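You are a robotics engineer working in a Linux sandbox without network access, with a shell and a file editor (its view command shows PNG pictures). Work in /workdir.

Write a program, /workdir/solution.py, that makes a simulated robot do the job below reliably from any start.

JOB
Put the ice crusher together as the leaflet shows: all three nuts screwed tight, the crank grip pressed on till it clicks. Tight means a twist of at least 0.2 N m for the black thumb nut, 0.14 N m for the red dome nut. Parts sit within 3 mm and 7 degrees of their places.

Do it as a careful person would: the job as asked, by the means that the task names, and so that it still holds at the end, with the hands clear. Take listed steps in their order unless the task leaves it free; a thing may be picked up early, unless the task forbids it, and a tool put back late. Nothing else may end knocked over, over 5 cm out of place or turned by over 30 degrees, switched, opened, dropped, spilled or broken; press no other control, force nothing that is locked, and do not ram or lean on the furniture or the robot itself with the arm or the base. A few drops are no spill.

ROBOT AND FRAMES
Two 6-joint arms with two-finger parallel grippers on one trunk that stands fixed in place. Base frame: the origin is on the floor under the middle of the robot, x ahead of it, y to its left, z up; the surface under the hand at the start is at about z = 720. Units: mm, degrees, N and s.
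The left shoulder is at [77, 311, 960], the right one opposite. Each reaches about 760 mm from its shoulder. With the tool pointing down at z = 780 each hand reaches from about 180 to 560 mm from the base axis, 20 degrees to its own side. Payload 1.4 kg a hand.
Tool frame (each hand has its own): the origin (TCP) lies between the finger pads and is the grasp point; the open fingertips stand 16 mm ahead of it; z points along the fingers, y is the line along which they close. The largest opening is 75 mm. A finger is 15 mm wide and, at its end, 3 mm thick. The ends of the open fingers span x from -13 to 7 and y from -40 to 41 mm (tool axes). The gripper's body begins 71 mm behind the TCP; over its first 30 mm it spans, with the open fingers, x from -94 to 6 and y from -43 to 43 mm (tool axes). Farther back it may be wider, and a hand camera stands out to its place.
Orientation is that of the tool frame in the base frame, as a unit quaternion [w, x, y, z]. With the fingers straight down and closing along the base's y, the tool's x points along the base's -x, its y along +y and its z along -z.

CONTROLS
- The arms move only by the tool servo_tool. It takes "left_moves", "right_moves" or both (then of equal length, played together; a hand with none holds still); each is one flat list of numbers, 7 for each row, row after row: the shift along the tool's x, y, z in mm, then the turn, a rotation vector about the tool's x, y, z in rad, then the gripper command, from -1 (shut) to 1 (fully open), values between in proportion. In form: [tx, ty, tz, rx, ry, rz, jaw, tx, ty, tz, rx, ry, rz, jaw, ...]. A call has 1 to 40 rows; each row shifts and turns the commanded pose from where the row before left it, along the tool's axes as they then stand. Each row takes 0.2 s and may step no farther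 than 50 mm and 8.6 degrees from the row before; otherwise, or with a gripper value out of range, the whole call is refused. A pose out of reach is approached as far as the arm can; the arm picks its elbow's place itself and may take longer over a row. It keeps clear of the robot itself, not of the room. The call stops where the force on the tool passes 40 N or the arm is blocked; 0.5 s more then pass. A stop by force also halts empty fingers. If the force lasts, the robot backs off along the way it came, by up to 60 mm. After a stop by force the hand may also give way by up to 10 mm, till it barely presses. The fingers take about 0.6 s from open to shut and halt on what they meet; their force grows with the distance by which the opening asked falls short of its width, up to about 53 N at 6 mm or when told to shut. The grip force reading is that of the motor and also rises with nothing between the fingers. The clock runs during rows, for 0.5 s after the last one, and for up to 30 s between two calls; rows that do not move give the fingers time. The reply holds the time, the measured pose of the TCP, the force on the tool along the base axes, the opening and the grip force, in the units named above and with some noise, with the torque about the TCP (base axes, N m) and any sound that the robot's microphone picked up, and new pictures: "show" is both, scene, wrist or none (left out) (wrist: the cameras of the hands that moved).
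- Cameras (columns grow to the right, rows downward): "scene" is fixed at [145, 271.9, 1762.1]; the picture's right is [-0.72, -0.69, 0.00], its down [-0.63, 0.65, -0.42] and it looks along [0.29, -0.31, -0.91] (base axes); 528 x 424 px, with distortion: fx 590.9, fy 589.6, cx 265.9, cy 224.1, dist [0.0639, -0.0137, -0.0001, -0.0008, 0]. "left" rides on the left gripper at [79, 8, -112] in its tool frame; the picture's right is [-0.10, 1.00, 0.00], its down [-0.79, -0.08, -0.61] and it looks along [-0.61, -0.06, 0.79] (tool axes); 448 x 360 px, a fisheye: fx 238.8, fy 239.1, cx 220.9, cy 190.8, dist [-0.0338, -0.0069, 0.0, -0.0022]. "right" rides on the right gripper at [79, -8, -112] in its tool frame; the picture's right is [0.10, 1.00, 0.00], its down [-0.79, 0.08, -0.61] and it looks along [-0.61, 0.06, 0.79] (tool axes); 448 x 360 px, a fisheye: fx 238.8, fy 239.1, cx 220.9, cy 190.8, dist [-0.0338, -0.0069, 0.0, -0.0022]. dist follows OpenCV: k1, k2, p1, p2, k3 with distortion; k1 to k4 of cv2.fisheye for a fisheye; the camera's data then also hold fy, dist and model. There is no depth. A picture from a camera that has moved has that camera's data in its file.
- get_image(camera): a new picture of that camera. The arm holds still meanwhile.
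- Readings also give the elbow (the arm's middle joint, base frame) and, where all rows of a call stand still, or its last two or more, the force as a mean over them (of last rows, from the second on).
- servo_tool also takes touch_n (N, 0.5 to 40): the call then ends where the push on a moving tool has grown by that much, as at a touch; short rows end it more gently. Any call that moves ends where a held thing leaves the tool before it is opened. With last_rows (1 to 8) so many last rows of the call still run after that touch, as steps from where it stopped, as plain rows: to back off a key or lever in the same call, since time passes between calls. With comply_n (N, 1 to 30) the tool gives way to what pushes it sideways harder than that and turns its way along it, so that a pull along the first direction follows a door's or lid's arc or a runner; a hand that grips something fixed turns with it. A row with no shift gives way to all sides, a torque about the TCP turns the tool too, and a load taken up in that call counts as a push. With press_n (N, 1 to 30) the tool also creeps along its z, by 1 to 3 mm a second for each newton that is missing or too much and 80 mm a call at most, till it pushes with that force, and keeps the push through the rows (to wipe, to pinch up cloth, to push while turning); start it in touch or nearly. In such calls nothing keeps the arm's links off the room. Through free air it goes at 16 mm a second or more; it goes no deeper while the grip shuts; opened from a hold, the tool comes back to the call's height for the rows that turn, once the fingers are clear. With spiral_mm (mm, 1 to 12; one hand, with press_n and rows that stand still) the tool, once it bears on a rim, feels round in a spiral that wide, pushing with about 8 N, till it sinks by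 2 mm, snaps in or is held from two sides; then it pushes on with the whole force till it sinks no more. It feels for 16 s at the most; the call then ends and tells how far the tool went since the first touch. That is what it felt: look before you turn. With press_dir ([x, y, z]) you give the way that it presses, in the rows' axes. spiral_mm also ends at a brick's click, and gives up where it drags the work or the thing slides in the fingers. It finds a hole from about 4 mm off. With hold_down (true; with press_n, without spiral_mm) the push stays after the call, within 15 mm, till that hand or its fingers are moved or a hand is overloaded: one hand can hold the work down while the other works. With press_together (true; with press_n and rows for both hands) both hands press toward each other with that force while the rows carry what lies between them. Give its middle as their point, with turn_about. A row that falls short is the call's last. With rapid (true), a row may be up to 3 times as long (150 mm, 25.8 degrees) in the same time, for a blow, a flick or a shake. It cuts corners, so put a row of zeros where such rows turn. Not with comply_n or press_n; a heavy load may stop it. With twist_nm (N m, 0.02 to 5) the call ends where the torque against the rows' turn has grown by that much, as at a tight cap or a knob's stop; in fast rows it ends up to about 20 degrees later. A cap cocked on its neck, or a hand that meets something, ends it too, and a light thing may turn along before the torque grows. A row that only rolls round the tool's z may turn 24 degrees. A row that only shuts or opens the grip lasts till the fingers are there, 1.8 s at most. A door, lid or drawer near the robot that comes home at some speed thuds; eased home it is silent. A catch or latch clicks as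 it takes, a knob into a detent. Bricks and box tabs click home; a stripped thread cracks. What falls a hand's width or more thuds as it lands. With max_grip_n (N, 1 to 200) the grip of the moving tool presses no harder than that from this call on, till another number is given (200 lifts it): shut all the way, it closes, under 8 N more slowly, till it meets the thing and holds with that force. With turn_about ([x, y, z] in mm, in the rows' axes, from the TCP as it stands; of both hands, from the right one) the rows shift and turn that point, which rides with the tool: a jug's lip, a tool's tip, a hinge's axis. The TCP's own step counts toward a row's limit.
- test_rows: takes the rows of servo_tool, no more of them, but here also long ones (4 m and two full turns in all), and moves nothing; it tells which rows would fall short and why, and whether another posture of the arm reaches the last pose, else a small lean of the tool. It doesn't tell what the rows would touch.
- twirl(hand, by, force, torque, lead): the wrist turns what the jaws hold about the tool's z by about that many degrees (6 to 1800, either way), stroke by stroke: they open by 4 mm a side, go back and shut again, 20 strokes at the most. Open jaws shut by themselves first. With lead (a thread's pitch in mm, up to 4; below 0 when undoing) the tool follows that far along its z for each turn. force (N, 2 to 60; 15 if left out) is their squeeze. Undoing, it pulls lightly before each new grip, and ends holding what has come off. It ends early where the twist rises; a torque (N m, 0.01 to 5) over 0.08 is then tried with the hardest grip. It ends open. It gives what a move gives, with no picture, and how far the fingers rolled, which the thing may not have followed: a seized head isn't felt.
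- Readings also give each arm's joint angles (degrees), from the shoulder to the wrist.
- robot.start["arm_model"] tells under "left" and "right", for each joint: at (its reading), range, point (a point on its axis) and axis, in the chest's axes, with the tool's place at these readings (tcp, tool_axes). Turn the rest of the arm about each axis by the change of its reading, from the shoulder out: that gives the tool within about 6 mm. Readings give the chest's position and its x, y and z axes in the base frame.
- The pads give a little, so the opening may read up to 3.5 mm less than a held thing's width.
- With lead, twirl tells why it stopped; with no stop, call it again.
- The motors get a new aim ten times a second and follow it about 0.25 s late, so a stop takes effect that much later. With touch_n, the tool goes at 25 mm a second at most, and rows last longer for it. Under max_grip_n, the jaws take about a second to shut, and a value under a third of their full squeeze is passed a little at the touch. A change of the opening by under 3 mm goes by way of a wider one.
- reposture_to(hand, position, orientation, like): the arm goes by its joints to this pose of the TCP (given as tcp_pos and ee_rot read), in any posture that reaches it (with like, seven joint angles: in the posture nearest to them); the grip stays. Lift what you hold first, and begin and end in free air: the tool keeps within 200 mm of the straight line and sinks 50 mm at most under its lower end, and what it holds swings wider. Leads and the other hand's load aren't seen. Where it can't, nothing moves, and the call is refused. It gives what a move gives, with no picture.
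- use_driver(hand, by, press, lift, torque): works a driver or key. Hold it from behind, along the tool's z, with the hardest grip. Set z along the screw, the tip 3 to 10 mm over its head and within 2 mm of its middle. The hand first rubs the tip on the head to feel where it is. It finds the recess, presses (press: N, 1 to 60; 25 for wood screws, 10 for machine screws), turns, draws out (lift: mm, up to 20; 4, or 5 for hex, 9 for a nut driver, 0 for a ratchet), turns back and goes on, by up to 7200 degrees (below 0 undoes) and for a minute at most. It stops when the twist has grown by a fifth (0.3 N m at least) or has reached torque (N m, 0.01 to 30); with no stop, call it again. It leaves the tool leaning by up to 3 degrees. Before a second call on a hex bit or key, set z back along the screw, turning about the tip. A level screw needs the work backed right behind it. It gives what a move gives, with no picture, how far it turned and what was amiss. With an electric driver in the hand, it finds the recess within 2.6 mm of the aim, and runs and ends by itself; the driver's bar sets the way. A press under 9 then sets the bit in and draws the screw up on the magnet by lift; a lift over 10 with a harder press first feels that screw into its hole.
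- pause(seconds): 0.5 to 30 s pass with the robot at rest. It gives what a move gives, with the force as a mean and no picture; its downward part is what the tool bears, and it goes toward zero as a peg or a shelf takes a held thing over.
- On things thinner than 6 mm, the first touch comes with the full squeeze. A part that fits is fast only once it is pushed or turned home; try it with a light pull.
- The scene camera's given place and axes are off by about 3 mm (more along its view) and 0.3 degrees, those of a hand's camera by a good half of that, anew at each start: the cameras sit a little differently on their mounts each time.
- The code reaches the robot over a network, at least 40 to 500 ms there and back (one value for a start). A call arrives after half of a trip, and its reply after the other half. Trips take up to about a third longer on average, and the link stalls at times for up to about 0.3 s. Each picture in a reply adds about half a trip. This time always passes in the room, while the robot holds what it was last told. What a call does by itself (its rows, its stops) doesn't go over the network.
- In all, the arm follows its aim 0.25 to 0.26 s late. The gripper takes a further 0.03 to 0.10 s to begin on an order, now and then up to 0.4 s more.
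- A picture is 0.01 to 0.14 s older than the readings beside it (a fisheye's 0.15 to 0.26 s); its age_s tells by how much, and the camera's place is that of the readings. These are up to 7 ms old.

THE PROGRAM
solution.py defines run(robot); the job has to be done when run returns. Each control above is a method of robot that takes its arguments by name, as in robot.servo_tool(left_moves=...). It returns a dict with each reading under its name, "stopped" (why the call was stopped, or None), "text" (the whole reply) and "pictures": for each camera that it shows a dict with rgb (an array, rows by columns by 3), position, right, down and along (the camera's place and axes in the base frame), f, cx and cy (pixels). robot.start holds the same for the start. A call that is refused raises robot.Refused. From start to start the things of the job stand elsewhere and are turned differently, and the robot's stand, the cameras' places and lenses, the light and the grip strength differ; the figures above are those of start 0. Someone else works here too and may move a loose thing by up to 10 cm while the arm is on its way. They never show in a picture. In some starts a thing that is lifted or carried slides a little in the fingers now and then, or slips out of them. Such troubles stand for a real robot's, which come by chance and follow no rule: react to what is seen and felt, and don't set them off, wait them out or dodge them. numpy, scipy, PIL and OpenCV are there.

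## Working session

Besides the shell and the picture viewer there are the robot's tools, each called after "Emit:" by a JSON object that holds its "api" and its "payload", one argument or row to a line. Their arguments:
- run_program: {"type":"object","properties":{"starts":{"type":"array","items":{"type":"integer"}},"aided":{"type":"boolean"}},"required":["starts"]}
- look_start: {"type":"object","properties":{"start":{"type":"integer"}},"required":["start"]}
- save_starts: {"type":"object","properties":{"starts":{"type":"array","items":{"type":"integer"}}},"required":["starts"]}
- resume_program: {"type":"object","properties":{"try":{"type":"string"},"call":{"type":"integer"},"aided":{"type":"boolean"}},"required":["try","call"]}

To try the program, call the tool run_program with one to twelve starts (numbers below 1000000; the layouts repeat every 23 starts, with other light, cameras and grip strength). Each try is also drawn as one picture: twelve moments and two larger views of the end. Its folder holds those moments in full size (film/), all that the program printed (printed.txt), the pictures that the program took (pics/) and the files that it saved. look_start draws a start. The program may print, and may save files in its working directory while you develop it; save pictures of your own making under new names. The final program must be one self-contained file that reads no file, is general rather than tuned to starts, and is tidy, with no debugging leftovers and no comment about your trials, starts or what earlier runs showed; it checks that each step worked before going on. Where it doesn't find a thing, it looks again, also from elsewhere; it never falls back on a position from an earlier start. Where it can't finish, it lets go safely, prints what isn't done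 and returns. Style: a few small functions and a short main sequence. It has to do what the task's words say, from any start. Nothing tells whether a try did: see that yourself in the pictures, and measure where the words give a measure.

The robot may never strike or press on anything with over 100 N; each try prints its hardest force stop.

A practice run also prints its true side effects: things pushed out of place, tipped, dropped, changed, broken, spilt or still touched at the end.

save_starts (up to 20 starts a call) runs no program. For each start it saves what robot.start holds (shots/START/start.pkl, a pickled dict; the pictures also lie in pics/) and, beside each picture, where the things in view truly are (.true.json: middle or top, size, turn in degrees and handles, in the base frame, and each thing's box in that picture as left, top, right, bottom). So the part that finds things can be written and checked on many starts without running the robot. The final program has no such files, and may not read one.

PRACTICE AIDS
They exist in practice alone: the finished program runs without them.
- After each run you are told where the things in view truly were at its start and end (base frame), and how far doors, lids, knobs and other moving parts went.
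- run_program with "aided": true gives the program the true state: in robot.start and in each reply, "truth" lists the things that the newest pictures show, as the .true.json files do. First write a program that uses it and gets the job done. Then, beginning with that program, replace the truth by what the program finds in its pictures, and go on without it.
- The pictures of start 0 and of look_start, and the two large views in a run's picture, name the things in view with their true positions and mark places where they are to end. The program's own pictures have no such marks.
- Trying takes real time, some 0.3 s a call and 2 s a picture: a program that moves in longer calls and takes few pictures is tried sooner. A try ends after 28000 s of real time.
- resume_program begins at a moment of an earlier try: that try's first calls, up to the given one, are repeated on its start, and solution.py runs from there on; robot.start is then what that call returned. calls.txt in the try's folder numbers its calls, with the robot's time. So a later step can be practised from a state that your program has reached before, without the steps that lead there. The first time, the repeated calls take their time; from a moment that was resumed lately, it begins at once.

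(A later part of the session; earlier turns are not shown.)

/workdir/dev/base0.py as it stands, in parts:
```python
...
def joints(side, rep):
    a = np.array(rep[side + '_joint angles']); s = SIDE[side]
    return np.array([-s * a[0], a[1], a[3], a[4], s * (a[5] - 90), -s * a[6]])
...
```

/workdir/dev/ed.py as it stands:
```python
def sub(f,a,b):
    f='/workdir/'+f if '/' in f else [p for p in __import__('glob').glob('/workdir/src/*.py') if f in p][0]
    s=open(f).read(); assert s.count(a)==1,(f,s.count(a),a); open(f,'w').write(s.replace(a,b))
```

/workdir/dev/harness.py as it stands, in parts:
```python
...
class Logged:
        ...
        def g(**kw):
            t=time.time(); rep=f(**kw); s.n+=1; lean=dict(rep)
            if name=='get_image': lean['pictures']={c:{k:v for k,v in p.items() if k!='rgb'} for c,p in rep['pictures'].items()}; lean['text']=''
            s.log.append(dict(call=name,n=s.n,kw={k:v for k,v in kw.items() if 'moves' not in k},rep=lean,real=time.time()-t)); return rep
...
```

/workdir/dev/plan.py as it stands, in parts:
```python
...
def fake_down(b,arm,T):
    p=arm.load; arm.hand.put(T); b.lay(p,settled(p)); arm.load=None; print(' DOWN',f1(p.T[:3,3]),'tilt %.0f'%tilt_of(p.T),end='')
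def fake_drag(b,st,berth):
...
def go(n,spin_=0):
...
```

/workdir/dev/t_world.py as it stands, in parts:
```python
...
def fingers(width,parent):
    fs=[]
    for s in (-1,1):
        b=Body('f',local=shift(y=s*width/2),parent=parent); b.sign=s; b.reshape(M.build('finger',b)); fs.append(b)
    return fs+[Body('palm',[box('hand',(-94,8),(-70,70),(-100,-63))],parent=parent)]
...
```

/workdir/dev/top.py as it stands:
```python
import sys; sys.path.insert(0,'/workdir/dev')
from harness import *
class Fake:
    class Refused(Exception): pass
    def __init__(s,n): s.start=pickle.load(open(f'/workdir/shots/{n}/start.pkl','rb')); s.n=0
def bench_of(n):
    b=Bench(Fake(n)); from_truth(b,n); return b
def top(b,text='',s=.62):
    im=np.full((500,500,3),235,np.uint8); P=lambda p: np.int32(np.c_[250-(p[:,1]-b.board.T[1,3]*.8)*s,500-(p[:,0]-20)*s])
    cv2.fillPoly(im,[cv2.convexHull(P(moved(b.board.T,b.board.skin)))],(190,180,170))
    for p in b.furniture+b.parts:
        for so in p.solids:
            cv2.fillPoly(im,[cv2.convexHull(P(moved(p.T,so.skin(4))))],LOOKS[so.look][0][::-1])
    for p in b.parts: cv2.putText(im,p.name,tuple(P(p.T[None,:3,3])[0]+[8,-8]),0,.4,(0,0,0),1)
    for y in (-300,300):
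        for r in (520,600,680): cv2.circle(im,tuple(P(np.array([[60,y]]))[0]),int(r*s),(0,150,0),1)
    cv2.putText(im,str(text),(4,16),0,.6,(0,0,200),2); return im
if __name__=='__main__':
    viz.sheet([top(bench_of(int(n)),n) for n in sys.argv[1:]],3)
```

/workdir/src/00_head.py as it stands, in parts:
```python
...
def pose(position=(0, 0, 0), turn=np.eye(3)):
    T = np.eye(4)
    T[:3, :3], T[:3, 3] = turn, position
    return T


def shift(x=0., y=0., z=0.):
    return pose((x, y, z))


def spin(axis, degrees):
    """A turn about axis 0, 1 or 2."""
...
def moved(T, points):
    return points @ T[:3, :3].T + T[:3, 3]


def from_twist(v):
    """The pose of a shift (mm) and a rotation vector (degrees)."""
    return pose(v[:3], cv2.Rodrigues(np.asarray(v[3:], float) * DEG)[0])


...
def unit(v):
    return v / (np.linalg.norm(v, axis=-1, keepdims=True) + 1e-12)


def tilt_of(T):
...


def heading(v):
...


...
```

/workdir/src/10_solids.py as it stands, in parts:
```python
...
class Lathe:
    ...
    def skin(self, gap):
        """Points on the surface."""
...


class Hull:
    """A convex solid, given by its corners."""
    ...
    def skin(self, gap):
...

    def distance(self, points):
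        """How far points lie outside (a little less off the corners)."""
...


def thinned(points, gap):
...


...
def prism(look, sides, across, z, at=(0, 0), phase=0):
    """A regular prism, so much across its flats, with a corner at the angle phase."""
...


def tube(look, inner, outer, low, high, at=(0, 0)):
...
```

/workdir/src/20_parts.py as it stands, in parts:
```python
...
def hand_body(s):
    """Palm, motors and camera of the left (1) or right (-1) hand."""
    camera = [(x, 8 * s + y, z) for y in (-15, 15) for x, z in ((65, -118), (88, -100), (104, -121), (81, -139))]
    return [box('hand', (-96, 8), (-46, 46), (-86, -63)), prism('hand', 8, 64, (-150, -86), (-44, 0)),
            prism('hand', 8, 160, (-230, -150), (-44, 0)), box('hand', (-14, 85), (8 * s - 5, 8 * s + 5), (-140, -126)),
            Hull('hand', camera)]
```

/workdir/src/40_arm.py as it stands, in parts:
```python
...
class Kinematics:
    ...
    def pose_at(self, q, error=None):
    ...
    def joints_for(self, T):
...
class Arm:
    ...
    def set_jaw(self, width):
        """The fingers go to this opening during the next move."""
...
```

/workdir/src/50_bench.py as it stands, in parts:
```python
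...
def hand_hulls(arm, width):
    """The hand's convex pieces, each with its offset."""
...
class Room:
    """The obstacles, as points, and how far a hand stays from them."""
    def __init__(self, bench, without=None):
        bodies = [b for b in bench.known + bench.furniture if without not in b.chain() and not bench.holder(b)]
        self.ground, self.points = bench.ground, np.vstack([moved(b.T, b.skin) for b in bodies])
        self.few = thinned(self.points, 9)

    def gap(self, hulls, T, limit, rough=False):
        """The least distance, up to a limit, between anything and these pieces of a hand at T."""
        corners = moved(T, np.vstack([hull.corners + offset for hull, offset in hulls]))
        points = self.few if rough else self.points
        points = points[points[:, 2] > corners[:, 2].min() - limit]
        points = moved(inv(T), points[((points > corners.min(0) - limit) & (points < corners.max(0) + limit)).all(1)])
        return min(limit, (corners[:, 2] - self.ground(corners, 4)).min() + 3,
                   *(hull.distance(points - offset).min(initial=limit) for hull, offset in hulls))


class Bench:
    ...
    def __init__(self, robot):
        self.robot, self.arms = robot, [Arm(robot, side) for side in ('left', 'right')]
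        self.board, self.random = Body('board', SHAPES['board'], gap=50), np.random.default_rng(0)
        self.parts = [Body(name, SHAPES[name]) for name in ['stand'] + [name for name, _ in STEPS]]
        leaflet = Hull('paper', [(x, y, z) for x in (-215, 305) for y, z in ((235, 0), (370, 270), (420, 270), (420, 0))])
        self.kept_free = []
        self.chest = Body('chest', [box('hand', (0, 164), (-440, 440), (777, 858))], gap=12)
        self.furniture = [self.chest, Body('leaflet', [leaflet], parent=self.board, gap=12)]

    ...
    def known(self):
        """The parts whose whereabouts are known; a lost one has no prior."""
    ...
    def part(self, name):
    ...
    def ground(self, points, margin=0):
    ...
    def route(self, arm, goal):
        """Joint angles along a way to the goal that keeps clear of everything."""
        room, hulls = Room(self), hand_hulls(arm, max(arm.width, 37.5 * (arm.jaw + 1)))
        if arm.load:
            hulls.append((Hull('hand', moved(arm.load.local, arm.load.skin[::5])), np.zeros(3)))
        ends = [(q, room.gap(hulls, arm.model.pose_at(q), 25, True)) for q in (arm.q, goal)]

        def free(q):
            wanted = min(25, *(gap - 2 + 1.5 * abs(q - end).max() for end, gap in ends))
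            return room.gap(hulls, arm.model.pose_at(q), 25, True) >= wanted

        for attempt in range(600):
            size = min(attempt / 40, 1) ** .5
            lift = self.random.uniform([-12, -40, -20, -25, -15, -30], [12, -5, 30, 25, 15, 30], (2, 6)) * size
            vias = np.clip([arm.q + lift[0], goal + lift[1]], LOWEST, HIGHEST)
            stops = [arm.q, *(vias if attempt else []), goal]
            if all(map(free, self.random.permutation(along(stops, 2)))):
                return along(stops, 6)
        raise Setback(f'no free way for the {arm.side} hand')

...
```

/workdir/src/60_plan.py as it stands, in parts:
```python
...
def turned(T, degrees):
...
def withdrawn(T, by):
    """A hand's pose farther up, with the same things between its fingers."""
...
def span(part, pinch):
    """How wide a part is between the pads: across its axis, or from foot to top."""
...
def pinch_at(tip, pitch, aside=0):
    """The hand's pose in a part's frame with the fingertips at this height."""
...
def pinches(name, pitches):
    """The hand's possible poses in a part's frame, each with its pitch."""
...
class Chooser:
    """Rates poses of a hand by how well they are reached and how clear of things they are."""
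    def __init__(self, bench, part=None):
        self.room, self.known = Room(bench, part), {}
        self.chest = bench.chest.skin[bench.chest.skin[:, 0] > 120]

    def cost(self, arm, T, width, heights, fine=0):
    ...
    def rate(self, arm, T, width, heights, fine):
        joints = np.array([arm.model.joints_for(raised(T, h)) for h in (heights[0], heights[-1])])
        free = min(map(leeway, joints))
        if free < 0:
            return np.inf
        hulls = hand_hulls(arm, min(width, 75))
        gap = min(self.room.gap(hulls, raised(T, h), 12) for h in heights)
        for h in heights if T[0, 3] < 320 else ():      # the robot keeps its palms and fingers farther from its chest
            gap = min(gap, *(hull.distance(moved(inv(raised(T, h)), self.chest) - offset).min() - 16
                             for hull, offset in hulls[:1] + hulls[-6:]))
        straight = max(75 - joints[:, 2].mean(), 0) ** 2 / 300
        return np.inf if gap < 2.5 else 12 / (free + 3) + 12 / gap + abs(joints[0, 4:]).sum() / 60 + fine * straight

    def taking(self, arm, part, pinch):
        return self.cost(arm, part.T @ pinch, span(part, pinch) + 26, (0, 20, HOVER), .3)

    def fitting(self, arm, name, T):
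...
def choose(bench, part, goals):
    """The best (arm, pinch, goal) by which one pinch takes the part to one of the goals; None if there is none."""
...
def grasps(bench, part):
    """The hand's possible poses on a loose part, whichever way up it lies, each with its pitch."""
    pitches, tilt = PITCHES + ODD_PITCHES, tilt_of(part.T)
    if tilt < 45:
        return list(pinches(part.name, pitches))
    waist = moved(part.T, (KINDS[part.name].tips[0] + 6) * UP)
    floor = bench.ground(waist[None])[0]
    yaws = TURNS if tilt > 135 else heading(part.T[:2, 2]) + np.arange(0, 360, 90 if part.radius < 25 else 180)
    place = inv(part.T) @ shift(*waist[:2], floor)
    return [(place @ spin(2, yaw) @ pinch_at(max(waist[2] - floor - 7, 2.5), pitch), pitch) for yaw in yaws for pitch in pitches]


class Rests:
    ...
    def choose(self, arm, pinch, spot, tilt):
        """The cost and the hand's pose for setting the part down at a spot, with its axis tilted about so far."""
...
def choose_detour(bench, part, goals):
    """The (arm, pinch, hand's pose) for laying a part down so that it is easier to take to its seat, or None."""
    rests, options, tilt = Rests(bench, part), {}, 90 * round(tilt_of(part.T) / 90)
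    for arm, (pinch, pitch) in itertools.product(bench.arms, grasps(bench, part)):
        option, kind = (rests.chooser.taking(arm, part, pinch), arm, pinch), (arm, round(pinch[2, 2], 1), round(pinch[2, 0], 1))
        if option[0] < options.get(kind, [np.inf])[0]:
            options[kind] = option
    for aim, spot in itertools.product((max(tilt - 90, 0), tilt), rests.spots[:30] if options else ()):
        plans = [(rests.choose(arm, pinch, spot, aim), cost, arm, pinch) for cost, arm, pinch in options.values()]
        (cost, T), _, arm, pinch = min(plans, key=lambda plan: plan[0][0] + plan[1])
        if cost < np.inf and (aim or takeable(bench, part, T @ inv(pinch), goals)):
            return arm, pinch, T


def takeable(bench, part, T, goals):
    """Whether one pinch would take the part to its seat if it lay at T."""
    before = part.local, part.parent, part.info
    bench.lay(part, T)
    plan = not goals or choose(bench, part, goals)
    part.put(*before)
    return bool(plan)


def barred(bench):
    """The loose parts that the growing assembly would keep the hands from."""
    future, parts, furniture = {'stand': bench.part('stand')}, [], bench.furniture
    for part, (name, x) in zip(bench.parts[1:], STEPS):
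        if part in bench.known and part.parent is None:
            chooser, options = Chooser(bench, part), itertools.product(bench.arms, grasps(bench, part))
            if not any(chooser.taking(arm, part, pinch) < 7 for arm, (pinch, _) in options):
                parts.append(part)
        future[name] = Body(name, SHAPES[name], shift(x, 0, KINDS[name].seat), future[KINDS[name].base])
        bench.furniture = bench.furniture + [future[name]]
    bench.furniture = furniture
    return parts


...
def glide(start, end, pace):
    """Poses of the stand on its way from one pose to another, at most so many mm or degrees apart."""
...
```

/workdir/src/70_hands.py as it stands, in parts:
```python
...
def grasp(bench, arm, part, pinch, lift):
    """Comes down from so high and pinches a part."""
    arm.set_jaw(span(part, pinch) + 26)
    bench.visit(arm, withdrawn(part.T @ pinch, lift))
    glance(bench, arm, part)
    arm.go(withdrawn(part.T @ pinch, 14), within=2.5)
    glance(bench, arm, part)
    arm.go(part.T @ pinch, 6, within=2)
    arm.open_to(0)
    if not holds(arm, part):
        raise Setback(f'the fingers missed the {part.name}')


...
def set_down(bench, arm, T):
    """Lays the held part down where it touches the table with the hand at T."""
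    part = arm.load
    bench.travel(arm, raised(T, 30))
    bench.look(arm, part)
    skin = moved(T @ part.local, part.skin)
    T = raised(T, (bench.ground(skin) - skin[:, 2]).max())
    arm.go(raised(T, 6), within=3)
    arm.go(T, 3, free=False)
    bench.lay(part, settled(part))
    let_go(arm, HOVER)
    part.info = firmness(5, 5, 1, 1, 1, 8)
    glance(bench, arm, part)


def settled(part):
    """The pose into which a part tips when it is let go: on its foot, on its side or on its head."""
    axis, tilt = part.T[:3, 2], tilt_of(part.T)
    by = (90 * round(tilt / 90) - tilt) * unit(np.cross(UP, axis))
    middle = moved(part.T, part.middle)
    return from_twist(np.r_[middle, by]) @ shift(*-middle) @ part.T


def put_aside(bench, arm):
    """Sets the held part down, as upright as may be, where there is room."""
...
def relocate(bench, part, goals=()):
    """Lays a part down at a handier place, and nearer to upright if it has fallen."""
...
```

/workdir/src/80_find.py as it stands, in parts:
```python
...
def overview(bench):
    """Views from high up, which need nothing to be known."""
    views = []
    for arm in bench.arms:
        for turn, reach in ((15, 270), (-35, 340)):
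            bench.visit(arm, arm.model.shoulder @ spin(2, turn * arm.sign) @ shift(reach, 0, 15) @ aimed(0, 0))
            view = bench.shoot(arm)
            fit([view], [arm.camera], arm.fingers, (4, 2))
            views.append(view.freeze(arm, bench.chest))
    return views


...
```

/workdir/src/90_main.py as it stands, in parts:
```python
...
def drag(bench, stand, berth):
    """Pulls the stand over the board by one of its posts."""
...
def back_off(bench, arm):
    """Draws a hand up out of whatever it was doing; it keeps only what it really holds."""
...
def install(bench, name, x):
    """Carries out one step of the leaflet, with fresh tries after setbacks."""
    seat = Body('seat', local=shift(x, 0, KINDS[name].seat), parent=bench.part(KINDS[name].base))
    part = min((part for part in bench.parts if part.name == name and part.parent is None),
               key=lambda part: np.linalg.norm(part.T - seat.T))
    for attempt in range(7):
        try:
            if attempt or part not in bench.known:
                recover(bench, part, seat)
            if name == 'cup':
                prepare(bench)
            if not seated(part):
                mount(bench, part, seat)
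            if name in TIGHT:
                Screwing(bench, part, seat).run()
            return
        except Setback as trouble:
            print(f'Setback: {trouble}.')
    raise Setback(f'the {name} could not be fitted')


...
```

View /workdir/tmp/m.png

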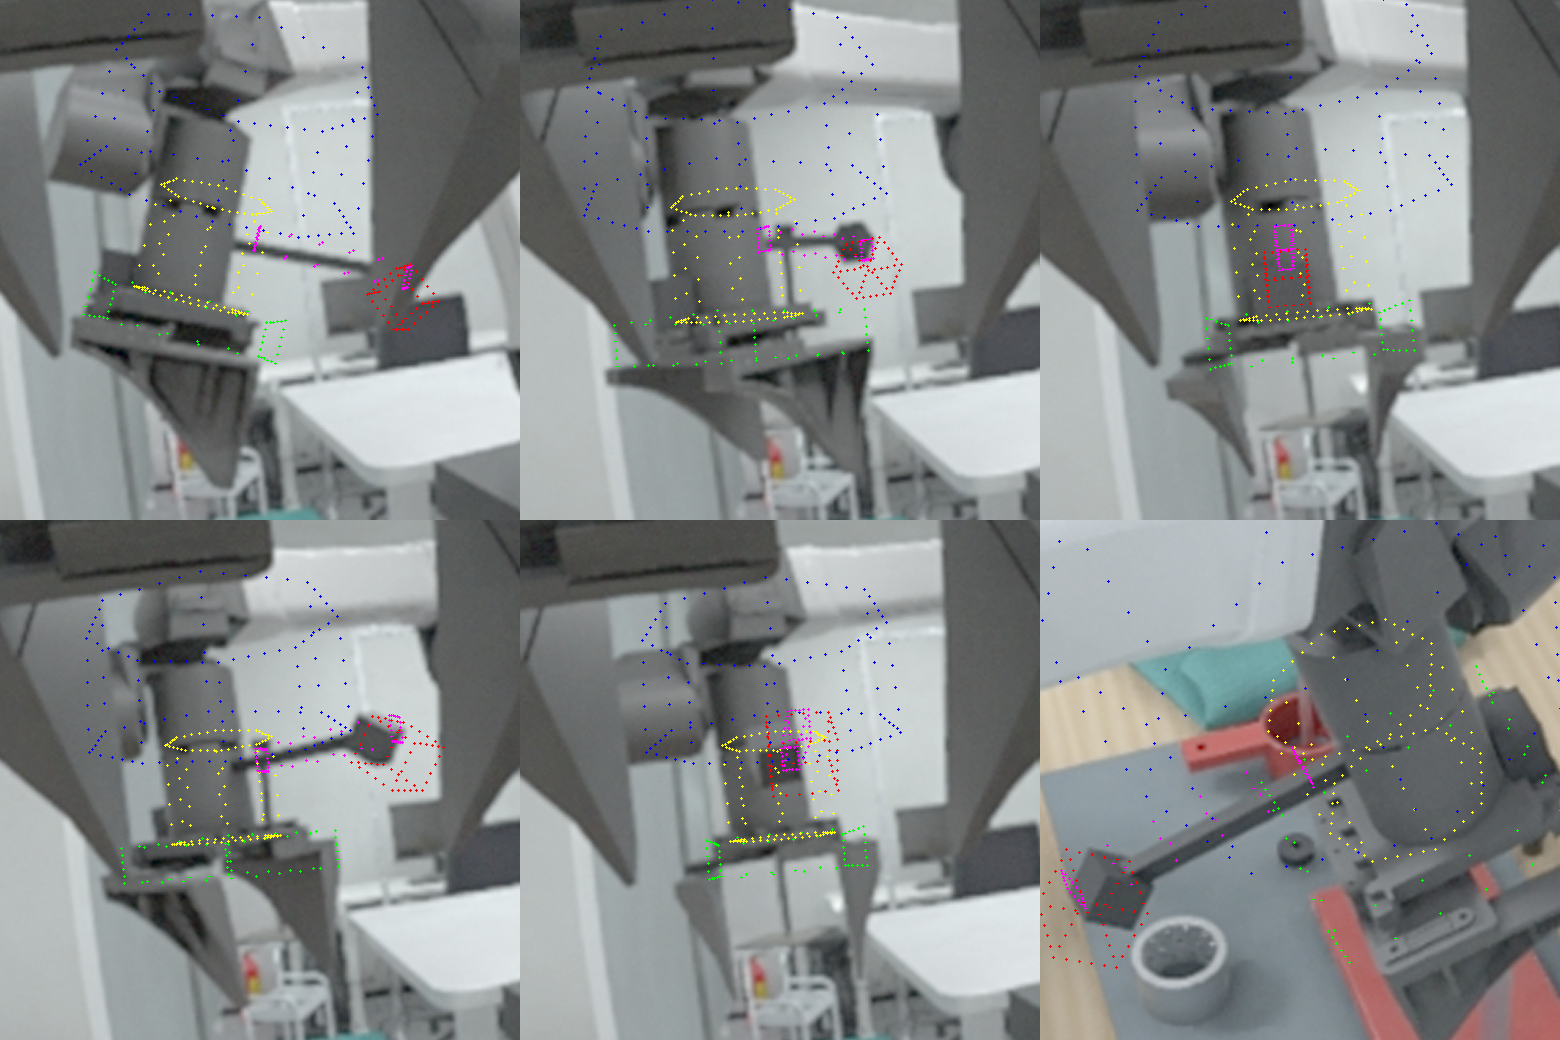

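```bash
cd /workdir; python3 - <<'E'
import sys; sys.path.insert(0,'dev')
from ed import sub
sub('20_',"""    camera = [(x, 8 * s + y, z) for y in (-15, 15) for x, z in ((65, -118), (88, -100), (104, -121), (81, -139))]
    return [box('hand', (-96, 8), (-46, 46), (-86, -63)), prism('hand', 8, 64, (-150, -86), (-44, 0)),
            prism('hand', 8, 160, (-230, -150), (-44, 0)), box('hand', (-14, 85), (8 * s - 5, 8 * s + 5), (-140, -126)),
            Hull('hand', camera)]
""","""    camera = [(x, 8 * s + y, z) for y in (-12, 12) for x, z in ((70, -119), (88, -105), (102, -123), (84, -138))]
    return [box('hand', (-96, 8), (-46, 46), (-86, -63)), prism('hand', 8, 64, (-170, -86), (-44, 0)),
            box('hand', (-14, 85), (8 * s - 5, 8 * s + 5), (-138, -124)), Hull('hand', camera)]
""")
sub('50_',"box('hand', (0, 164), (-440, 440), (777, 858))","box('hand', (0, 162), (-440, 440), (800, 856))")
sub('50_',"""        self.few = thinned(self.points, 9)
""","""        self.few = thinned(self.points, 9)
        self.tree = cKDTree(self.few)

    def limb_gap(self, T, q):
        \"\"\"The least distance between anything and the wrist or forearm behind a hand at T.\"\"\"
        wrist = T @ shift(-44, 0, -166.35) @ spin(2, -q[5])
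        bent = wrist @ spin(0, q[4])
        forearm = bent @ shift(z=-74) @ spin(1, -q[3])
        steps = np.arange(0, -220, -30)[:, None]
        cores = np.vstack([moved(wrist, steps[:3] * [1, 0, 0]), moved(bent, steps[1:3] * UP), moved(forearm, steps * UP)])
        return self.tree.query(cores)[0].min() - 42
""")
sub('50_',"""        ends = [(q, room.gap(hulls, arm.model.pose_at(q), 25, True)) for q in (arm.q, goal)]

        def free(q):
            wanted = min(25, *(gap - 2 + 1.5 * abs(q - end).max() for end, gap in ends))
            return room.gap(hulls, arm.model.pose_at(q), 25, True) >= wanted

""","""
        def gap(q):
            T = arm.model.pose_at(q)
            return min(room.gap(hulls, T, 25, True), room.limb_gap(T, q))

        def free(q):
            return gap(q) >= min(25, *(least - 2 + 1.5 * abs(q - end).max() for end, least in ends))

        ends = [(q, gap(q)) for q in (arm.q, goal)]
""")
sub('50_',"        self.kept_free = []\n","        self.kept_free, self.mishaps = [], []\n")
sub('60_',"""        self.room, self.known = Room(bench, part), {}
        self.chest = bench.chest.skin[bench.chest.skin[:, 0] > 120]
""","""        self.room, self.known, self.mishaps = Room(bench, part), {}, bench.mishaps
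        self.chest = bench.chest.skin[bench.chest.skin[:, 0] > 120]
""")
sub('60_',"""        gap = min(self.room.gap(hulls, raised(T, h), 12) for h in heights)
        for h in heights if T[0, 3] < 320 else ():      # the robot keeps its palms and fingers farther from its chest
            gap = min(gap, *(hull.distance(moved(inv(raised(T, h)), self.chest) - offset).min() - 16
                             for hull, offset in hulls[:1] + hulls[-6:]))
        straight = max(75 - joints[:, 2].mean(), 0) ** 2 / 300
        return np.inf if gap < 2.5 else 12 / (free + 3) + 12 / gap + abs(joints[0, 4:]).sum() / 60 + fine * straight

    def taking(self, arm, part, pinch):
        return self.cost(arm, part.T @ pinch, span(part, pinch) + 26, (0, 20, HOVER), .3)
""","""        gap = self.room.limb_gap(raised(T, heights[0]), joints[0])
        for at in (raised(T, h) for h in heights if gap >= 2.5):
            gap = min(gap, self.room.gap(hulls, at, 12), self.chest_gap(hulls, at))
        if gap < 2.5:
            return np.inf
        straight = max(75 - joints[:, 2].mean(), 0) ** 2 / 300
        unlucky = sum(abs(joints[0] - q).max() < 20 for side, q in self.mishaps if side == arm.side)
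        return 12 / (free + 3) + 12 / gap + abs(joints[0, 4:]).sum() / 60 + fine * straight + 1.5 * unlucky

    def chest_gap(self, hulls, T):
        \"\"\"The robot keeps its hand, and the camera a little less so, away from its chest.\"\"\"
        points = moved(inv(T), self.chest[np.linalg.norm(self.chest - T[:3, 3], axis=1) < 200])
        return min(hull.distance(points - offset).min(initial=99) - (3 if k == 3 else 16)
                   for k, (hull, offset) in enumerate(hulls))

    def opening(self, arm, part, pinch):
        \"\"\"The cost of pinching a part, and the opening to come down with: a narrower one if there is little room.\"\"\"
        for spare, risk in ((26, 0), (13, 2)):
            width = span(part, pinch) + spare
            cost = self.cost(arm, part.T @ pinch, width, (0, 20, HOVER), .3) + risk
            if cost < np.inf:
                break
        return cost, width

    def taking(self, arm, part, pinch):
        return self.opening(arm, part, pinch)[0]
""")
sub('60_',"""    \"\"\"The hand's possible poses on a loose part, whichever way up it lies, each with its pitch.\"\"\"
    pitches, tilt = PITCHES + ODD_PITCHES, tilt_of(part.T)
    if tilt < 45:
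        return list(pinches(part.name, pitches))
    waist = moved(part.T, (KINDS[part.name].tips[0] + 6) * UP)
    floor = bench.ground(waist[None])[0]
    yaws = TURNS if tilt > 135 else heading(part.T[:2, 2]) + np.arange(0, 360, 90 if part.radius < 25 else 180)
    place = inv(part.T) @ shift(*waist[:2], floor)
    return [(place @ spin(2, yaw) @ pinch_at(max(waist[2] - floor - 7, 2.5), pitch), pitch) for yaw in yaws for pitch in pitches]
""","""    \"\"\"Every (cost, arm, pinch) that takes a loose part, whichever way up it lies; less firm ones are the last resort.\"\"\"
    chooser, tilt, pitches = Chooser(bench, part), tilt_of(part.T), PITCHES + ODD_PITCHES
    if tilt < 45:
        firm = [pinch for pinch, _ in pinches(part.name, pitches)]
    else:
        waist = moved(part.T, (KINDS[part.name].tips[0] + 6) * UP)
        floor = bench.ground(waist[None])[0]
        yaws = TURNS if tilt > 135 else heading(part.T[:2, 2]) + np.arange(0, 360, 90 if part.radius < 25 else 180)
        firm = [inv(part.T) @ shift(*waist[:2], floor) @ spin(2, yaw) @ pinch_at(max(waist[2] - floor - 7, 2.5), pitch)
                for yaw in yaws for pitch in pitches]

    def rated(options, risk):
        costs = [(chooser.taking(arm, part, pinch) + risk, arm, pinch) for pinch in options for arm in bench.arms]
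        return [option for option in costs if option[0] < np.inf]

    options = rated(firm, 0)
    if min((cost for cost, _, _ in options), default=9) > 5:
        hands = [part.T @ pinch for pinch in firm]
        eased = [raised(T, 4.5) for T in hands] + [shift(*4 * np.cross(UP, T[:3, 1])) @ T for T in hands]
        eased += [turned(T, a) for T in hands for a in (-15, 15) if 45 < tilt < 135]
        options += rated([inv(part.T) @ T for T in eased], 1.5)
    return sorted(options, key=lambda option: option[0])
""")
sub('60_',"""    for arm, (pinch, pitch) in itertools.product(bench.arms, grasps(bench, part)):
        option, kind = (rests.chooser.taking(arm, part, pinch), arm, pinch), (arm, round(pinch[2, 2], 1), round(pinch[2, 0], 1))
        if option[0] < options.get(kind, [np.inf])[0]:
            options[kind] = option
""","""    for cost, arm, pinch in grasps(bench, part):
        options.setdefault((arm, round(pinch[2, 2], 1), round(pinch[2, 0], 1)), (cost, arm, pinch))
""")
sub('60_',"(aim or takeable(bench, part, T @ inv(pinch), goals))","promising(bench, part, T @ inv(pinch), goals)")
sub('60_','''def takeable(bench, part, T, goals):
    """Whether one pinch would take the part to its seat if it lay at T."""
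    before = part.local, part.parent, part.info
    bench.lay(part, T)
    plan = not goals or choose(bench, part, goals)
    part.put(*before)
    return bool(plan)
''','''def settled(part, T):
    """The pose into which a part tips when it is let go at T: on its foot, on its side or on its head."""
    tilt, middle = tilt_of(T), moved(T, part.middle)
    by = (90 * round(tilt / 90) - tilt) * unit(np.cross(UP, T[:3, 2]))
    return from_twist(np.r_[middle, by]) @ shift(*-middle) @ T


def promising(bench, part, T, goals):
    """Whether, from T, one more pinch would take the part to its seat, or onto its foot if it lies on its side."""
    before = part.local, part.parent, part.info
    bench.lay(part, settled(part, T))
    if tilt_of(T) > 45:
        good = any(cost < 6 and pinch[2, 2] < -.45 for cost, _, pinch in grasps(bench, part))
    else:
        good = not goals or choose(bench, part, goals) is not None
    part.put(*before)
    return good
''')
sub('60_',"""        if part in bench.known and part.parent is None:
            chooser, options = Chooser(bench, part), itertools.product(bench.arms, grasps(bench, part))
            if not any(chooser.taking(arm, part, pinch) < 7 for arm, (pinch, _) in options):
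                parts.append(part)
""","""        if part in bench.known and part.parent is None and not any(cost < 7 for cost, _, _ in grasps(bench, part)):
            parts.append(part)
""")
sub('70_','''def settled(part):
    """The pose into which a part tips when it is let go: on its foot, on its side or on its head."""
    axis, tilt = part.T[:3, 2], tilt_of(part.T)
    by = (90 * round(tilt / 90) - tilt) * unit(np.cross(UP, axis))
    middle = moved(part.T, part.middle)
    return from_twist(np.r_[middle, by]) @ shift(*-middle) @ part.T


''','')
sub('70_',"bench.lay(part, settled(part))","bench.lay(part, settled(part, part.T))")
sub('70_',"    arm.set_jaw(span(part, pinch) + 26)\n","    arm.set_jaw(Chooser(bench, part).opening(arm, part, pinch)[1])\n")
sub('90_',"""    for arm in bench.arms:
        back_off(bench, arm)
        if arm.load:
            put_aside(bench, arm)
    recheck""","""    for arm in bench.arms:
        bench.mishaps.append((arm.side, arm.q))
        back_off(bench, arm)
        if arm.load:
            put_aside(bench, arm)
    recheck""")
sub('90_',"""        key=lambda part: np.linalg.norm(part.T - seat.T))
""","""        key=lambda part: np.linalg.norm(part.T - seat.T))
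    bench.mishaps = []
""")
sub('dev/plan.py',"settled(p)","settled(p,p.T)")
E
grep -n "hulls\[" src/*; (python3 dev/plan.py 3 4 5 6 8 9 10 > tmp/p1.txt 2>&1 &  python3 dev/plan.py 11 14 15 16 17 22 0 > tmp/p2.txt 2>&1; wait); cat tmp/p1.txt tmp/p2.txt
```

```text
== 3 cup:r15 J3 83/101 housing:r42 J3 64/105 bush:r30 J3 140/99 ring:r42 J3 106/126 rotor:r30 J3 126/91 hopper:r30 J3 117/107 nut:r30 J3 151/93 (r15 90) nut:r30 J3 80/121 (r15 200) lid:r15 J3 153/81 crank:r15 J3 132/80 !! no hand can take the dome (r15 125) grip:r15 J3 106/85 cpu 27
== 4 rotor:l15 J3 94 DOWN [295 14 729] tilt 0 crank:l42 J3 137 DOWN [303 64 729] tilt 0 DRAG [432 64] -90 ('right', 30, array([32., 37., 97., 17., -5.,  9.]), array([ 37.,  35., 101.,  15.,   4.,  -7.]))
 cup:l15 J3 144/88 housing:l15 J3 112/71 bush:l30 J3 84/89 ring:l0 J3 155 DOWN [295 222 729] tilt 0 ring:r42 J3 84/94 rotor:l30 J3 129/76 hopper:r30 J3 117/71 nut:l120 J3 96 DOWN [271 -19 742] tilt 90 nut:l38 J3 133 DOWN [273 -12 729] tilt 0 nut:l15 J3 112/91 (l15 140) nut:r30 J3 113 DOWN [273 -12 729] tilt 0 nut:r15 J3 118/66 (r15 155) lid:l30 J3 99/91 crank:l30 J3 140/88 dome:r30 J3 128 DOWN [295 40 729] tilt 0 dome:l30 J3 136/89 (l30 125) grip:l30 J3 120 DOWN [295 40 729] tilt 0 grip:l15 J3 119/71 cpu 58
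== 5 cup:l30 J3 61/85 housing:l30 J3 109/71 bush:l42 J3 122/86 ring:r42 J3 82/92 rotor:r42 J3 77/72 hopper:r42 J3 103/88 nut:l30 J3 69/92 (l15 120) nut:r150 J3 95 DOWN [363 60 741] tilt 90 nut:l60 J3 99 DOWN [367 40 729] tilt 0 nut:r30 J3 107/88 (r15 130) lid:l42 J3 98/89 crank:l42 J3 90/83 dome:l52 J3 83/101 (l42 115) grip:l30 J3 142/73 cpu 30
== 6 cup:r15 J3 67/101 housing:r30 J3 58/95 bush:r42 J3 153 DOWN [311 -257 729] tilt 0 bush:r15 J3 145/78 ring:r42 J3 68/126 rotor:r30 J3 70/91 hopper:r30 J3 129/107 nut:r42 J3 132/101 (r15 90) nut:r15 J3 88 DOWN [311 -257 729] tilt 0 nut:r15 J3 145/103 (r15 200) lid:r15 J3 153/81 crank:r15 J3 107/80 dome:r30 J3 128 DOWN [311 -257 729] tilt 0 dome:r15 J3 145/78 (r15 125) grip:r15 J3 72/85 cpu 38
== 8 cup:r30 J3 65/119 housing:l52 J3 70/77 bush:r42 J3 73/114 ring:l42 J3 133/79 rotor:r30 J3 128/89 hopper:r15 J3 148/85 nut:r30 J3 147/127 (r15 200) !! no hand can take the nut (r15 135) lid:l52 J3 77/87 crank:r42 J3 98/107 dome:r15 J3 114/76 (r30 140) grip:r30 J3 84/108 cpu 43
== 9 cup:l30 J3 127/73 housing:l42 J3 109/79 bush:r42 J3 121/90 ring:r42 J3 85/101 rotor:r42 J3 104/82 hopper:r30 J3 101/79 nut:r30 J3 67/60 (l15 105) nut:r15 J3 110/70 (r15 165) lid:l42 J3 111/78 crank:r42 J3 127/86 dome:l42 J3 85/76 (r42 115) grip:r30 J3 76/77 cpu 34
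== 10 cup:r30 J3 89/79 housing:l30 J3 112/71 bush:l30 J3 80/64 ring:r52 J3 64/105 rotor:r42 J3 108/72 hopper:r42 J3 103/88 nut:l30 J3 55/92 (l15 120) nut:r30 J3 66/88 (r15 130) lid:l42 J3 98/89 crank:r42 J3 124/79 dome:l42 J3 88/86 (l42 115) grip:l42 J3 90/70 cpu 31
== 11 rotor:r42 J3 96 DOWN [401 40 729] tilt 0 DRAG [492 14] -110 ('left', 30, array([-22.,  54.,  65.,  31.,   4.,  -6.]), array([-24.,  42.,  88.,  20.,  -6.,  10.]))
 cup:l30 J3 107/84 housing:l30 J3 66/66 bush:l52 J3 35/99 ring:r52 J3 68/103 rotor:r42 J3 114/69 hopper:r42 J3 84/85 nut:l30 J3 109/79 (l15 65) !! no hand can take the nut (r15 150) lid:l42 J3 79/86 crank:r42 J3 100/80 dome:r42 J3 147/78 (l42 110) grip:l42 J3 114/84 cpu 32
== 14 cup:l30 J3 120/85 housing:l30 J3 109/71 bush:l42 J3 79/86 ring:r42 J3 81/92 rotor:l42 J3 86/78 hopper:r42 J3 103/88 nut:r83 J3 44 DOWN [297 20 742] tilt 90 nut:r60 J3 110 DOWN [301 14 729] tilt 0 nut:l15 J3 113/66 (l15 120) nut:r30 J3 117/88 (r15 130) lid:l42 J3 98/89 crank:l42 J3 139/83 dome:l42 J3 87/86 (l42 115) grip:r52 J3 69/81 cpu 32
== 15 crank:l30 J3 96 DOWN [409 -14 729] tilt 0 DRAG [492 14] 90 ('left', 30, array([-24.,  55.,  65.,  31.,   7., -12.]), array([-22.,  39.,  92.,  24., -18.,  34.]))
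 cup:l30 J3 107/82 housing:l30 J3 76/67 bush:l30 J3 150/60 ring:l42 J3 146/95 rotor:l42 J3 148/75 hopper:r42 J3 84/87 nut:r30 J3 123/84 (r15 115) nut:r52 J3 66/68 (l15 115) lid:l42 J3 76/86 crank:l52 J3 128 DOWN [401 -171 729] tilt 0 crank:l42 J3 81/80 dome:r42 J3 86/78 (l42 110) grip:l30 J3 143/70 cpu 29
== 16 cup:l30 J3 135/85 housing:l30 J3 109/71 bush:l42 J3 132/86 ring:r42 J3 134/92 rotor:l42 J3 75/78 hopper:r42 J3 103/88 nut:l30 J3 112/92 (l15 120) nut:r52 J3 73/117 (r15 130) lid:l42 J3 98/89 crank:r52 J3 67 DOWN [331 42 729] tilt 0 crank:r42 J3 127/79 dome:l42 J3 109/86 (l42 115) grip:l42 J3 97/70 cpu 30
== 17 cup:r15 J3 90/106 housing:r42 J3 71/123 bush:r15 J3 89/84 ring:r42 J3 87/130 rotor:r30 J3 83/95 hopper:r15 J3 119/94 nut:r15 J3 85/106 (r15 195) nut:r15 J3 128/82 (r15 95) lid:r15 J3 153/87 crank:r15 J3 126/85 dome:r30 J3 130 DOWN [308 -291 729] tilt 0 dome:r15 J3 146/84 (r15 140) grip:r15 J3 157/68 cpu 28
== 22 cup:r30 J3 120/79 housing:l30 J3 129/71 bush:r42 J3 124/81 ring:r42 J3 51/92 rotor:r52 J3 67/89 hopper:r42 J3 103/88 nut:l42 J3 70/109 (l15 120) nut:r42 J3 63/105 (r15 130) lid:l30 J3 97/67 crank:r30 J3 72 DOWN [337 -14 729] tilt 0 crank:r42 J3 137/79 dome:l42 J3 99/86 (l42 115) grip:l30 J3 153/73 cpu 37
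== 0 cup:l30 J3 94/85 housing:l30 J3 109/71 bush:l42 J3 85/86 ring:r42 J3 121/92 rotor:l52 J3 74/94 hopper:r42 J3 103/88 nut:l30 J3 126/92 (l15 120) nut:r30 J3 126/88 (r15 130) lid:l42 J3 98/89 crank:r42 J3 153/79 dome:l42 J3 105/86 (l42 115) grip:l30 J3 71/73 cpu 32
```

```bash
cd /workdir; python3 - <<'E'
import sys; sys.path.insert(0,'dev')
from ed import sub
sub('60_',"(-45, -30, 60)","(-45, -36, -28, 58)")
sub('60_',"[shift(*4 * np.cross(UP, T[:3, 1])) @ T for T in hands]","[shift(*s * 4.5 * np.cross(UP, T[:3, 1])) @ T for T in hands for s in SIDES]")
E
cat > dev/t_near.py <<'E'
import sys; sys.path.insert(0,'/workdir/dev')
from top import *
for n,name in ((3,'dome'),(8,'nut'),(4,'nut'),(17,'dome')):
    b=bench_of(n); p=min((p for p in b.parts if p.name==name),key=lambda p:p.T[0,3]); p.put(pose(p.T[:3,3]),None,FLAT)
    if name=='dome': b.parts=[x for x in b.parts if x is p or x.name=='stand']
    ch=Chooser(b,p); print(n,p.T[:3,3],[(round(c,1),a.side,round(180-tilt_of(g)),g[:3,3].round()) for c,a,g in grasps(b,p)[:3]])
    for pitch in (-45,-40,-36,-32,-28,-22):
        for dx,dz in ((0,0),(4.5,0),(0,4.5)):
            T=shift(dx,0,dz)@p.T@pinch_at(3.5,pitch); a=b.arms[1]; H=hand_hulls(a,38)
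            print('  [%d %.0f %.0f: room %.0f chest %s]'%(pitch,dx,dz,min(ch.room.gap(H,raised(T,h),12) for h in (0,20,45)),[round(ch.chest_gap(H,raised(T,h))) for h in (0,20,45)]),end='')
        print()
E
python3 dev/t_near.py
```

```text
3 [ 178. -371.  729.] []
  [-45 0 0: room -5 chest [28, 15, -2]]  [-45 4 0: room -5 chest [32, 19, 1]]  [-45 0 4: room -0 chest [26, 12, -5]]
  [-40 0 0: room 5 chest [26, 14, -2]]  [-40 4 0: room 5 chest [29, 17, 1]]  [-40 0 4: room 9 chest [23, 11, -5]]
  [-36 0 0: room 7 chest [23, 12, -2]]  [-36 4 0: room 7 chest [24, 16, 1]]  [-36 0 4: room 11 chest [20, 10, -5]]
  [-32 0 0: room 7 chest [20, 11, -2]]  [-32 4 0: room 7 chest [22, 15, 1]]  [-32 0 4: room 11 chest [18, 8, -5]]
  [-28 0 0: room 7 chest [17, 9, -3]]  [-28 4 0: room 7 chest [20, 13, 1]]  [-28 0 4: room 11 chest [15, 7, -5]]
  [-22 0 0: room 7 chest [12, 5, -3]]  [-22 4 0: room 7 chest [16, 10, 1]]  [-22 0 4: room 11 chest [11, 4, -5]]
8 [173. -20. 720.] []
  [-45 0 0: room -14 chest [23, 18, 1]]  [-45 4 0: room -14 chest [27, 21, 4]]  [-45 0 4: room -11 chest [24, 15, -3]]
  [-40 0 0: room -11 chest [17, 15, 0]]  [-40 4 0: room -11 chest [17, 19, 3]]  [-40 0 4: room -11 chest [22, 13, -3]]
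  [-36 0 0: room -11 chest [16, 13, -1]]  [-36 4 0: room -11 chest [16, 17, 3]]  [-36 0 4: room -11 chest [20, 11, -4]]
  [-32 0 0: room -11 chest [14, 11, -2]]  [-32 4 0: room -11 chest [14, 15, 2]]  [-32 0 4: room -11 chest [18, 9, -4]]
  [-28 0 0: room -11 chest [11, 8, -3]]  [-28 4 0: room -11 chest [13, 12, 1]]  [-28 0 4: room -11 chest [15, 6, -5]]
  [-22 0 0: room -11 chest [4, 4, -5]]  [-22 4 0: room -11 chest [5, 8, 0]]  [-22 0 4: room -11 chest [8, 2, -6]]
4 [187. -95. 720.] [(np.float64(3.0), 'right', 28, array([ 3.,  0., 18.])), (np.float64(3.8), 'left', 28, array([ 3.,  0., 18.]))]
  [-45 0 0: room -14 chest [35, 28, 10]]  [-45 4 0: room -14 chest [39, 31, 14]]  [-45 0 4: room -11 chest [36, 25, 7]]
  [-40 0 0: room -9 chest [26, 27, 11]]  [-40 4 0: room -9 chest [30, 30, 14]]  [-40 0 4: room -6 chest [26, 24, 8]]
  [-36 0 0: room -3 chest [17, 25, 10]]  [-36 4 0: room -5 chest [22, 29, 14]]  [-36 0 4: room -1 chest [20, 22, 8]]
  [-32 0 0: room 0 chest [14, 23, 10]]  [-32 4 0: room -0 chest [14, 27, 14]]  [-32 0 4: room 4 chest [18, 21, 8]]
  [-28 0 0: room 7 chest [12, 21, 10]]  [-28 4 0: room 7 chest [12, 25, 14]]  [-28 0 4: room 11 chest [15, 19, 7]]
  [-22 0 0: room 7 chest [9, 17, 8]]  [-22 4 0: room 7 chest [9, 21, 13]]  [-22 0 4: room 11 chest [12, 15, 7]]
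17 [ 188. -351.  729.] [(np.float64(2.5), 'right', 28, array([ 3.,  0., 18.])), (np.float64(2.7), 'right', 36, array([ 4.,  0., 18.]))]
  [-45 0 0: room -5 chest [35, 23, 5]]  [-45 4 0: room -5 chest [39, 26, 8]]  [-45 0 4: room -0 chest [33, 19, 2]]
  [-40 0 0: room 5 chest [29, 22, 6]]  [-40 4 0: room 5 chest [31, 25, 9]]  [-40 0 4: room 9 chest [30, 19, 3]]
  [-36 0 0: room 7 chest [24, 21, 6]]  [-36 4 0: room 7 chest [25, 24, 10]]  [-36 0 4: room 12 chest [29, 18, 3]]
  [-32 0 0: room 7 chest [23, 19, 6]]  [-32 4 0: room 7 chest [22, 23, 10]]  [-32 0 4: room 12 chest [26, 17, 4]]
  [-28 0 0: room 7 chest [22, 18, 6]]  [-28 4 0: room 7 chest [21, 22, 10]]  [-28 0 4: room 11 chest [24, 16, 4]]
  [-22 0 0: room 7 chest [15, 15, 6]]  [-22 4 0: room 7 chest [16, 19, 10]]  [-22 0 4: room 11 chest [20, 13, 4]]
```

```bash
cd /workdir; python3 - <<'E'
import sys; sys.path.insert(0,'dev')
from ed import sub
sub('60_','''    """A hand's pose farther up, with the same things between its fingers."""
    return shift(*by * unit(UP - T[:3, 1] * T[2, 1])) @ T
''','''    """A hand's pose farther up, with the same things between its fingers; near the chest it also moves ahead."""
    way = np.array([.5 * (T[0, 3] < 215), 0, 1])
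    return shift(*by * (way - T[:3, 1] * (T[:3, 1] @ way))) @ T
''')
sub('60_',"joints_for(raised(T, h)) for h in (heights[0], heights[-1])","joints_for(withdrawn(T, h)) for h in (heights[0], heights[-1])")
sub('60_',"for at in (raised(T, h) for h in heights if gap >= 2.5):","for at in (withdrawn(T, h) for h in heights if gap >= 2.5):")
sub('60_',"""def barred(bench):""","""def hindrance(bench, part):
    \"\"\"The loose part that keeps the hands from another one, or None.\"\"\"
    loose = [other for other in bench.known[1:] if other.parent is None and other is not part]
    for other in sorted(loose, key=lambda other: np.linalg.norm((other.T - part.T)[:2, 3]) - other.radius)[:3]:
        info, other.info = other.info, None
        freed = grasps(bench, part)
        other.info = info
        if freed:
            return other


def barred(bench):""")
sub('70_',"arm.go(raised(arm.hand.T, lift)) or not","arm.go(withdrawn(arm.hand.T, lift)) or not")
sub('70_',"""        relocate(bench, part, goals)
    raise""","""        other = None if grasps(bench, part) else hindrance(bench, part)
        if other:
            clear_away(bench, [other], [moved(part.T, sphere) for sphere in [tube('hole', 0, 170, 0, 1).skin(20)]])
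        else:
            relocate(bench, part, goals)
    raise""")
sub('70_',"[moved(part.T, sphere) for sphere in [tube('hole', 0, 170, 0, 1).skin(20)]]","[part.T[:3, 3] + tube('hole', 0, 170, 0, 1).skin(20)]")
sub('70_',"""def fetch(bench""","""def clear_away(bench, parts, zones):
    \"\"\"Lays some parts down outside some zones, each given by its points.\"\"\"
    bench.kept_free = zones
    for part in parts:
        relocate(bench, part)
    bench.kept_free = []


def fetch(bench""")
sub('90_',"""        bench.kept_free = [moved(T, stand.solids[0].skin(15)) for T in glide(stand.T, berth, 20)]
        for part in blocking:
            relocate(bench, part)
        drag(bench, stand, berth)
        bench.kept_free = []
""","""        clear_away(bench, blocking, [moved(T, stand.solids[0].skin(15)) for T in glide(stand.T, berth, 20)])
        drag(bench, stand, berth)
""")
sub('90_',"    bench.mishaps = []\n","    bench.mishaps, bench.kept_free = [], []\n")
E
(python3 dev/plan.py 3 8 1 2 7 12 > tmp/p1.txt 2>&1 &  python3 dev/plan.py 13 18 19 20 21 17 > tmp/p2.txt 2>&1; wait); cat tmp/p1.txt tmp/p2.txt
```

```text
== 3 cup:r15 J3 83/101 housing:r42 J3 64/105 bush:r30 J3 140/99 ring:r42 J3 106/126 rotor:r30 J3 126/91 hopper:r30 J3 117/107 nut:r30 J3 151/93 (r15 90) nut:r30 J3 80/121 (r15 200) lid:r15 J3 153/81 crank:r15 J3 132/80 dome:r28 J3 133 DOWN [311 -257 729] tilt 0 dome:r15 J3 145/78 (r15 125) grip:r15 J3 106/85 cpu 34
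== 8 nut:r28 J3 112 DOWN [288 -58 729] tilt 0 cup:r30 J3 65/119 housing:l52 J3 70/77 bush:r42 J3 73/114 ring:l42 J3 133/79 rotor:r30 J3 128/89 hopper:r15 J3 148/85 nut:r15 J3 125/110 (r15 200) nut:r30 J3 147/88 (r15 135) lid:l52 J3 77/87 crank:r42 J3 98/107 dome:r15 J3 114/76 (r30 140) grip:r30 J3 84/108 cpu 57
== 1 cup:r30 J3 66/90 housing:l42 J3 111/82 bush:r42 J3 69/90 ring:r52 J3 39/114 rotor:l42 J3 107/67 hopper:r30 J3 101/79 nut:l52 J3 57/114 (l15 105) nut:r30 J3 68/95 (r15 165) lid:l42 J3 95/78 crank:r30 J3 118/67 dome:r30 J3 128/69 (r42 115) grip:l42 J3 120/86 cpu 51
== 2 cup:l30 J3 138/85 housing:l30 J3 109/71 bush:r42 J3 119/81 ring:r52 J3 76/105 rotor:l42 J3 123/78 hopper:r42 J3 103/88 nut:r52 J3 130/70 (l15 120) nut:r30 J3 135/88 (r15 130) lid:l30 J3 91/67 crank:l42 J3 123/83 dome:l30 J3 122/64 (l42 115) grip:r42 J3 77/89 cpu 48
== 7 cup:r30 J3 78/121 housing:r42 J3 75/100 bush:r15 J3 132/80 ring:r42 J3 125/127 rotor:r30 J3 75/92 hopper:r15 J3 132/90 nut:r15 J3 119/72 (r15 100) nut:r15 J3 80/108 (r15 195) lid:r15 J3 156/83 crank:r15 J3 118/82 dome:r30 J3 151/101 (r15 130) grip:r28 J3 130 DOWN [327 -201 729] tilt 0 grip:r15 J3 137/89 cpu 43
== 12 cup:r30 J3 65/90 housing:l42 J3 111/82 bush:l42 J3 83/76 ring:r42 J3 98/101 rotor:l52 J3 82/85 hopper:r30 J3 101/79 nut:r42 J3 77/73 (l15 105) nut:r15 J3 139/70 (r15 165) lid:r30 J3 135/72 crank:l42 J3 110/74 dome:l52 J3 135/92 (r42 115) grip:l42 J3 115/86 cpu 46
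== 13 cup:r42 J3 64/93 housing:l42 J3 97/65 bush:r52 J3 60/92 ring:r42 J3 116/87 rotor:r52 J3 66/85 hopper:r42 J3 95/84 nut:l30 J3 70/66 (l30 90) nut:r30 J3 153/79 (r30 95) lid:r42 J3 148/78 crank:r52 J3 139/85 dome:r42 J3 139/76 (r52 110) grip:l42 J3 130/71 cpu 31
== 18 cup:l42 J3 70/102 housing:l30 J3 109/71 bush:r42 J3 72/81 ring:r52 J3 72/105 rotor:r42 J3 113/72 hopper:r42 J3 90/83 nut:l30 J3 82/92 (l15 120) nut:r30 J3 152/88 (r15 130) lid:l42 J3 98/89 crank:l42 J3 116/83 dome:r52 J3 138/96 (l42 115) grip:l30 J3 148/73 cpu 31
== 19 rotor:l30 J3 112 DOWN [401 -64 729] tilt 0 nut:r30 J3 88 DOWN [401 66 729] tilt 0 crank:l30 J3 86 DOWN [416 119 729] tilt 0 DRAG [507 64] -110 ('right', 42, array([ 36.,  60.,  65.,  23., -28.,  36.]), array([ 31.,  41., 102.,  -3.,  16., -18.]))
 cup:l42 J3 64/105 housing:l30 J3 66/70 bush:l30 J3 135/66 ring:l42 J3 143/98 rotor:l42 J3 109/79 hopper:r42 J3 94/71 nut:l30 J3 119/81 (l15 65) nut:r30 J3 75/77 (r30 130) lid:l42 J3 76/90 crank:l30 J3 124 DOWN [401 37 729] tilt 0 crank:r52 J3 123/82 dome:r52 J3 129/80 (l42 115) grip:l30 J3 147/64 cpu 63
== 20 cup:r15 J3 73/102 housing:r42 J3 75/100 bush:r30 J3 77/101 ring:r42 J3 74/127 rotor:r42 J3 72/108 hopper:r15 J3 121/87 nut:r30 J3 50/94 (r15 100) nut:r15 J3 79/108 (r15 195) lid:r15 J3 158/83 crank:r15 J3 118/82 dome:r15 J3 140/80 (r15 130) grip:r30 J3 78/85 cpu 43
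== 21 cup:l30 J3 133/85 housing:l30 J3 109/71 bush:l42 J3 133/86 ring:r52 J3 53/105 rotor:r42 J3 112/72 hopper:r42 J3 103/88 nut:l15 J3 112/66 (l15 120) nut:r30 J3 71/88 (r15 130) lid:l30 J3 99/67 crank:r52 J3 123/94 dome:r42 J3 133/81 (l42 115) grip:r52 J3 74/81 cpu 47
== 17 dome:r28 J3 130 DOWN [308 -291 729] tilt 0 cup:r15 J3 90/106 housing:r42 J3 71/123 bush:r15 J3 89/84 ring:r42 J3 87/130 rotor:r30 J3 83/95 hopper:r15 J3 119/94 nut:r15 J3 85/106 (r15 195) nut:r15 J3 128/82 (r15 95) lid:r15 J3 153/87 crank:r15 J3 126/85 dome:r15 J3 146/84 (r15 140) grip:r15 J3 157/68 cpu 50
```

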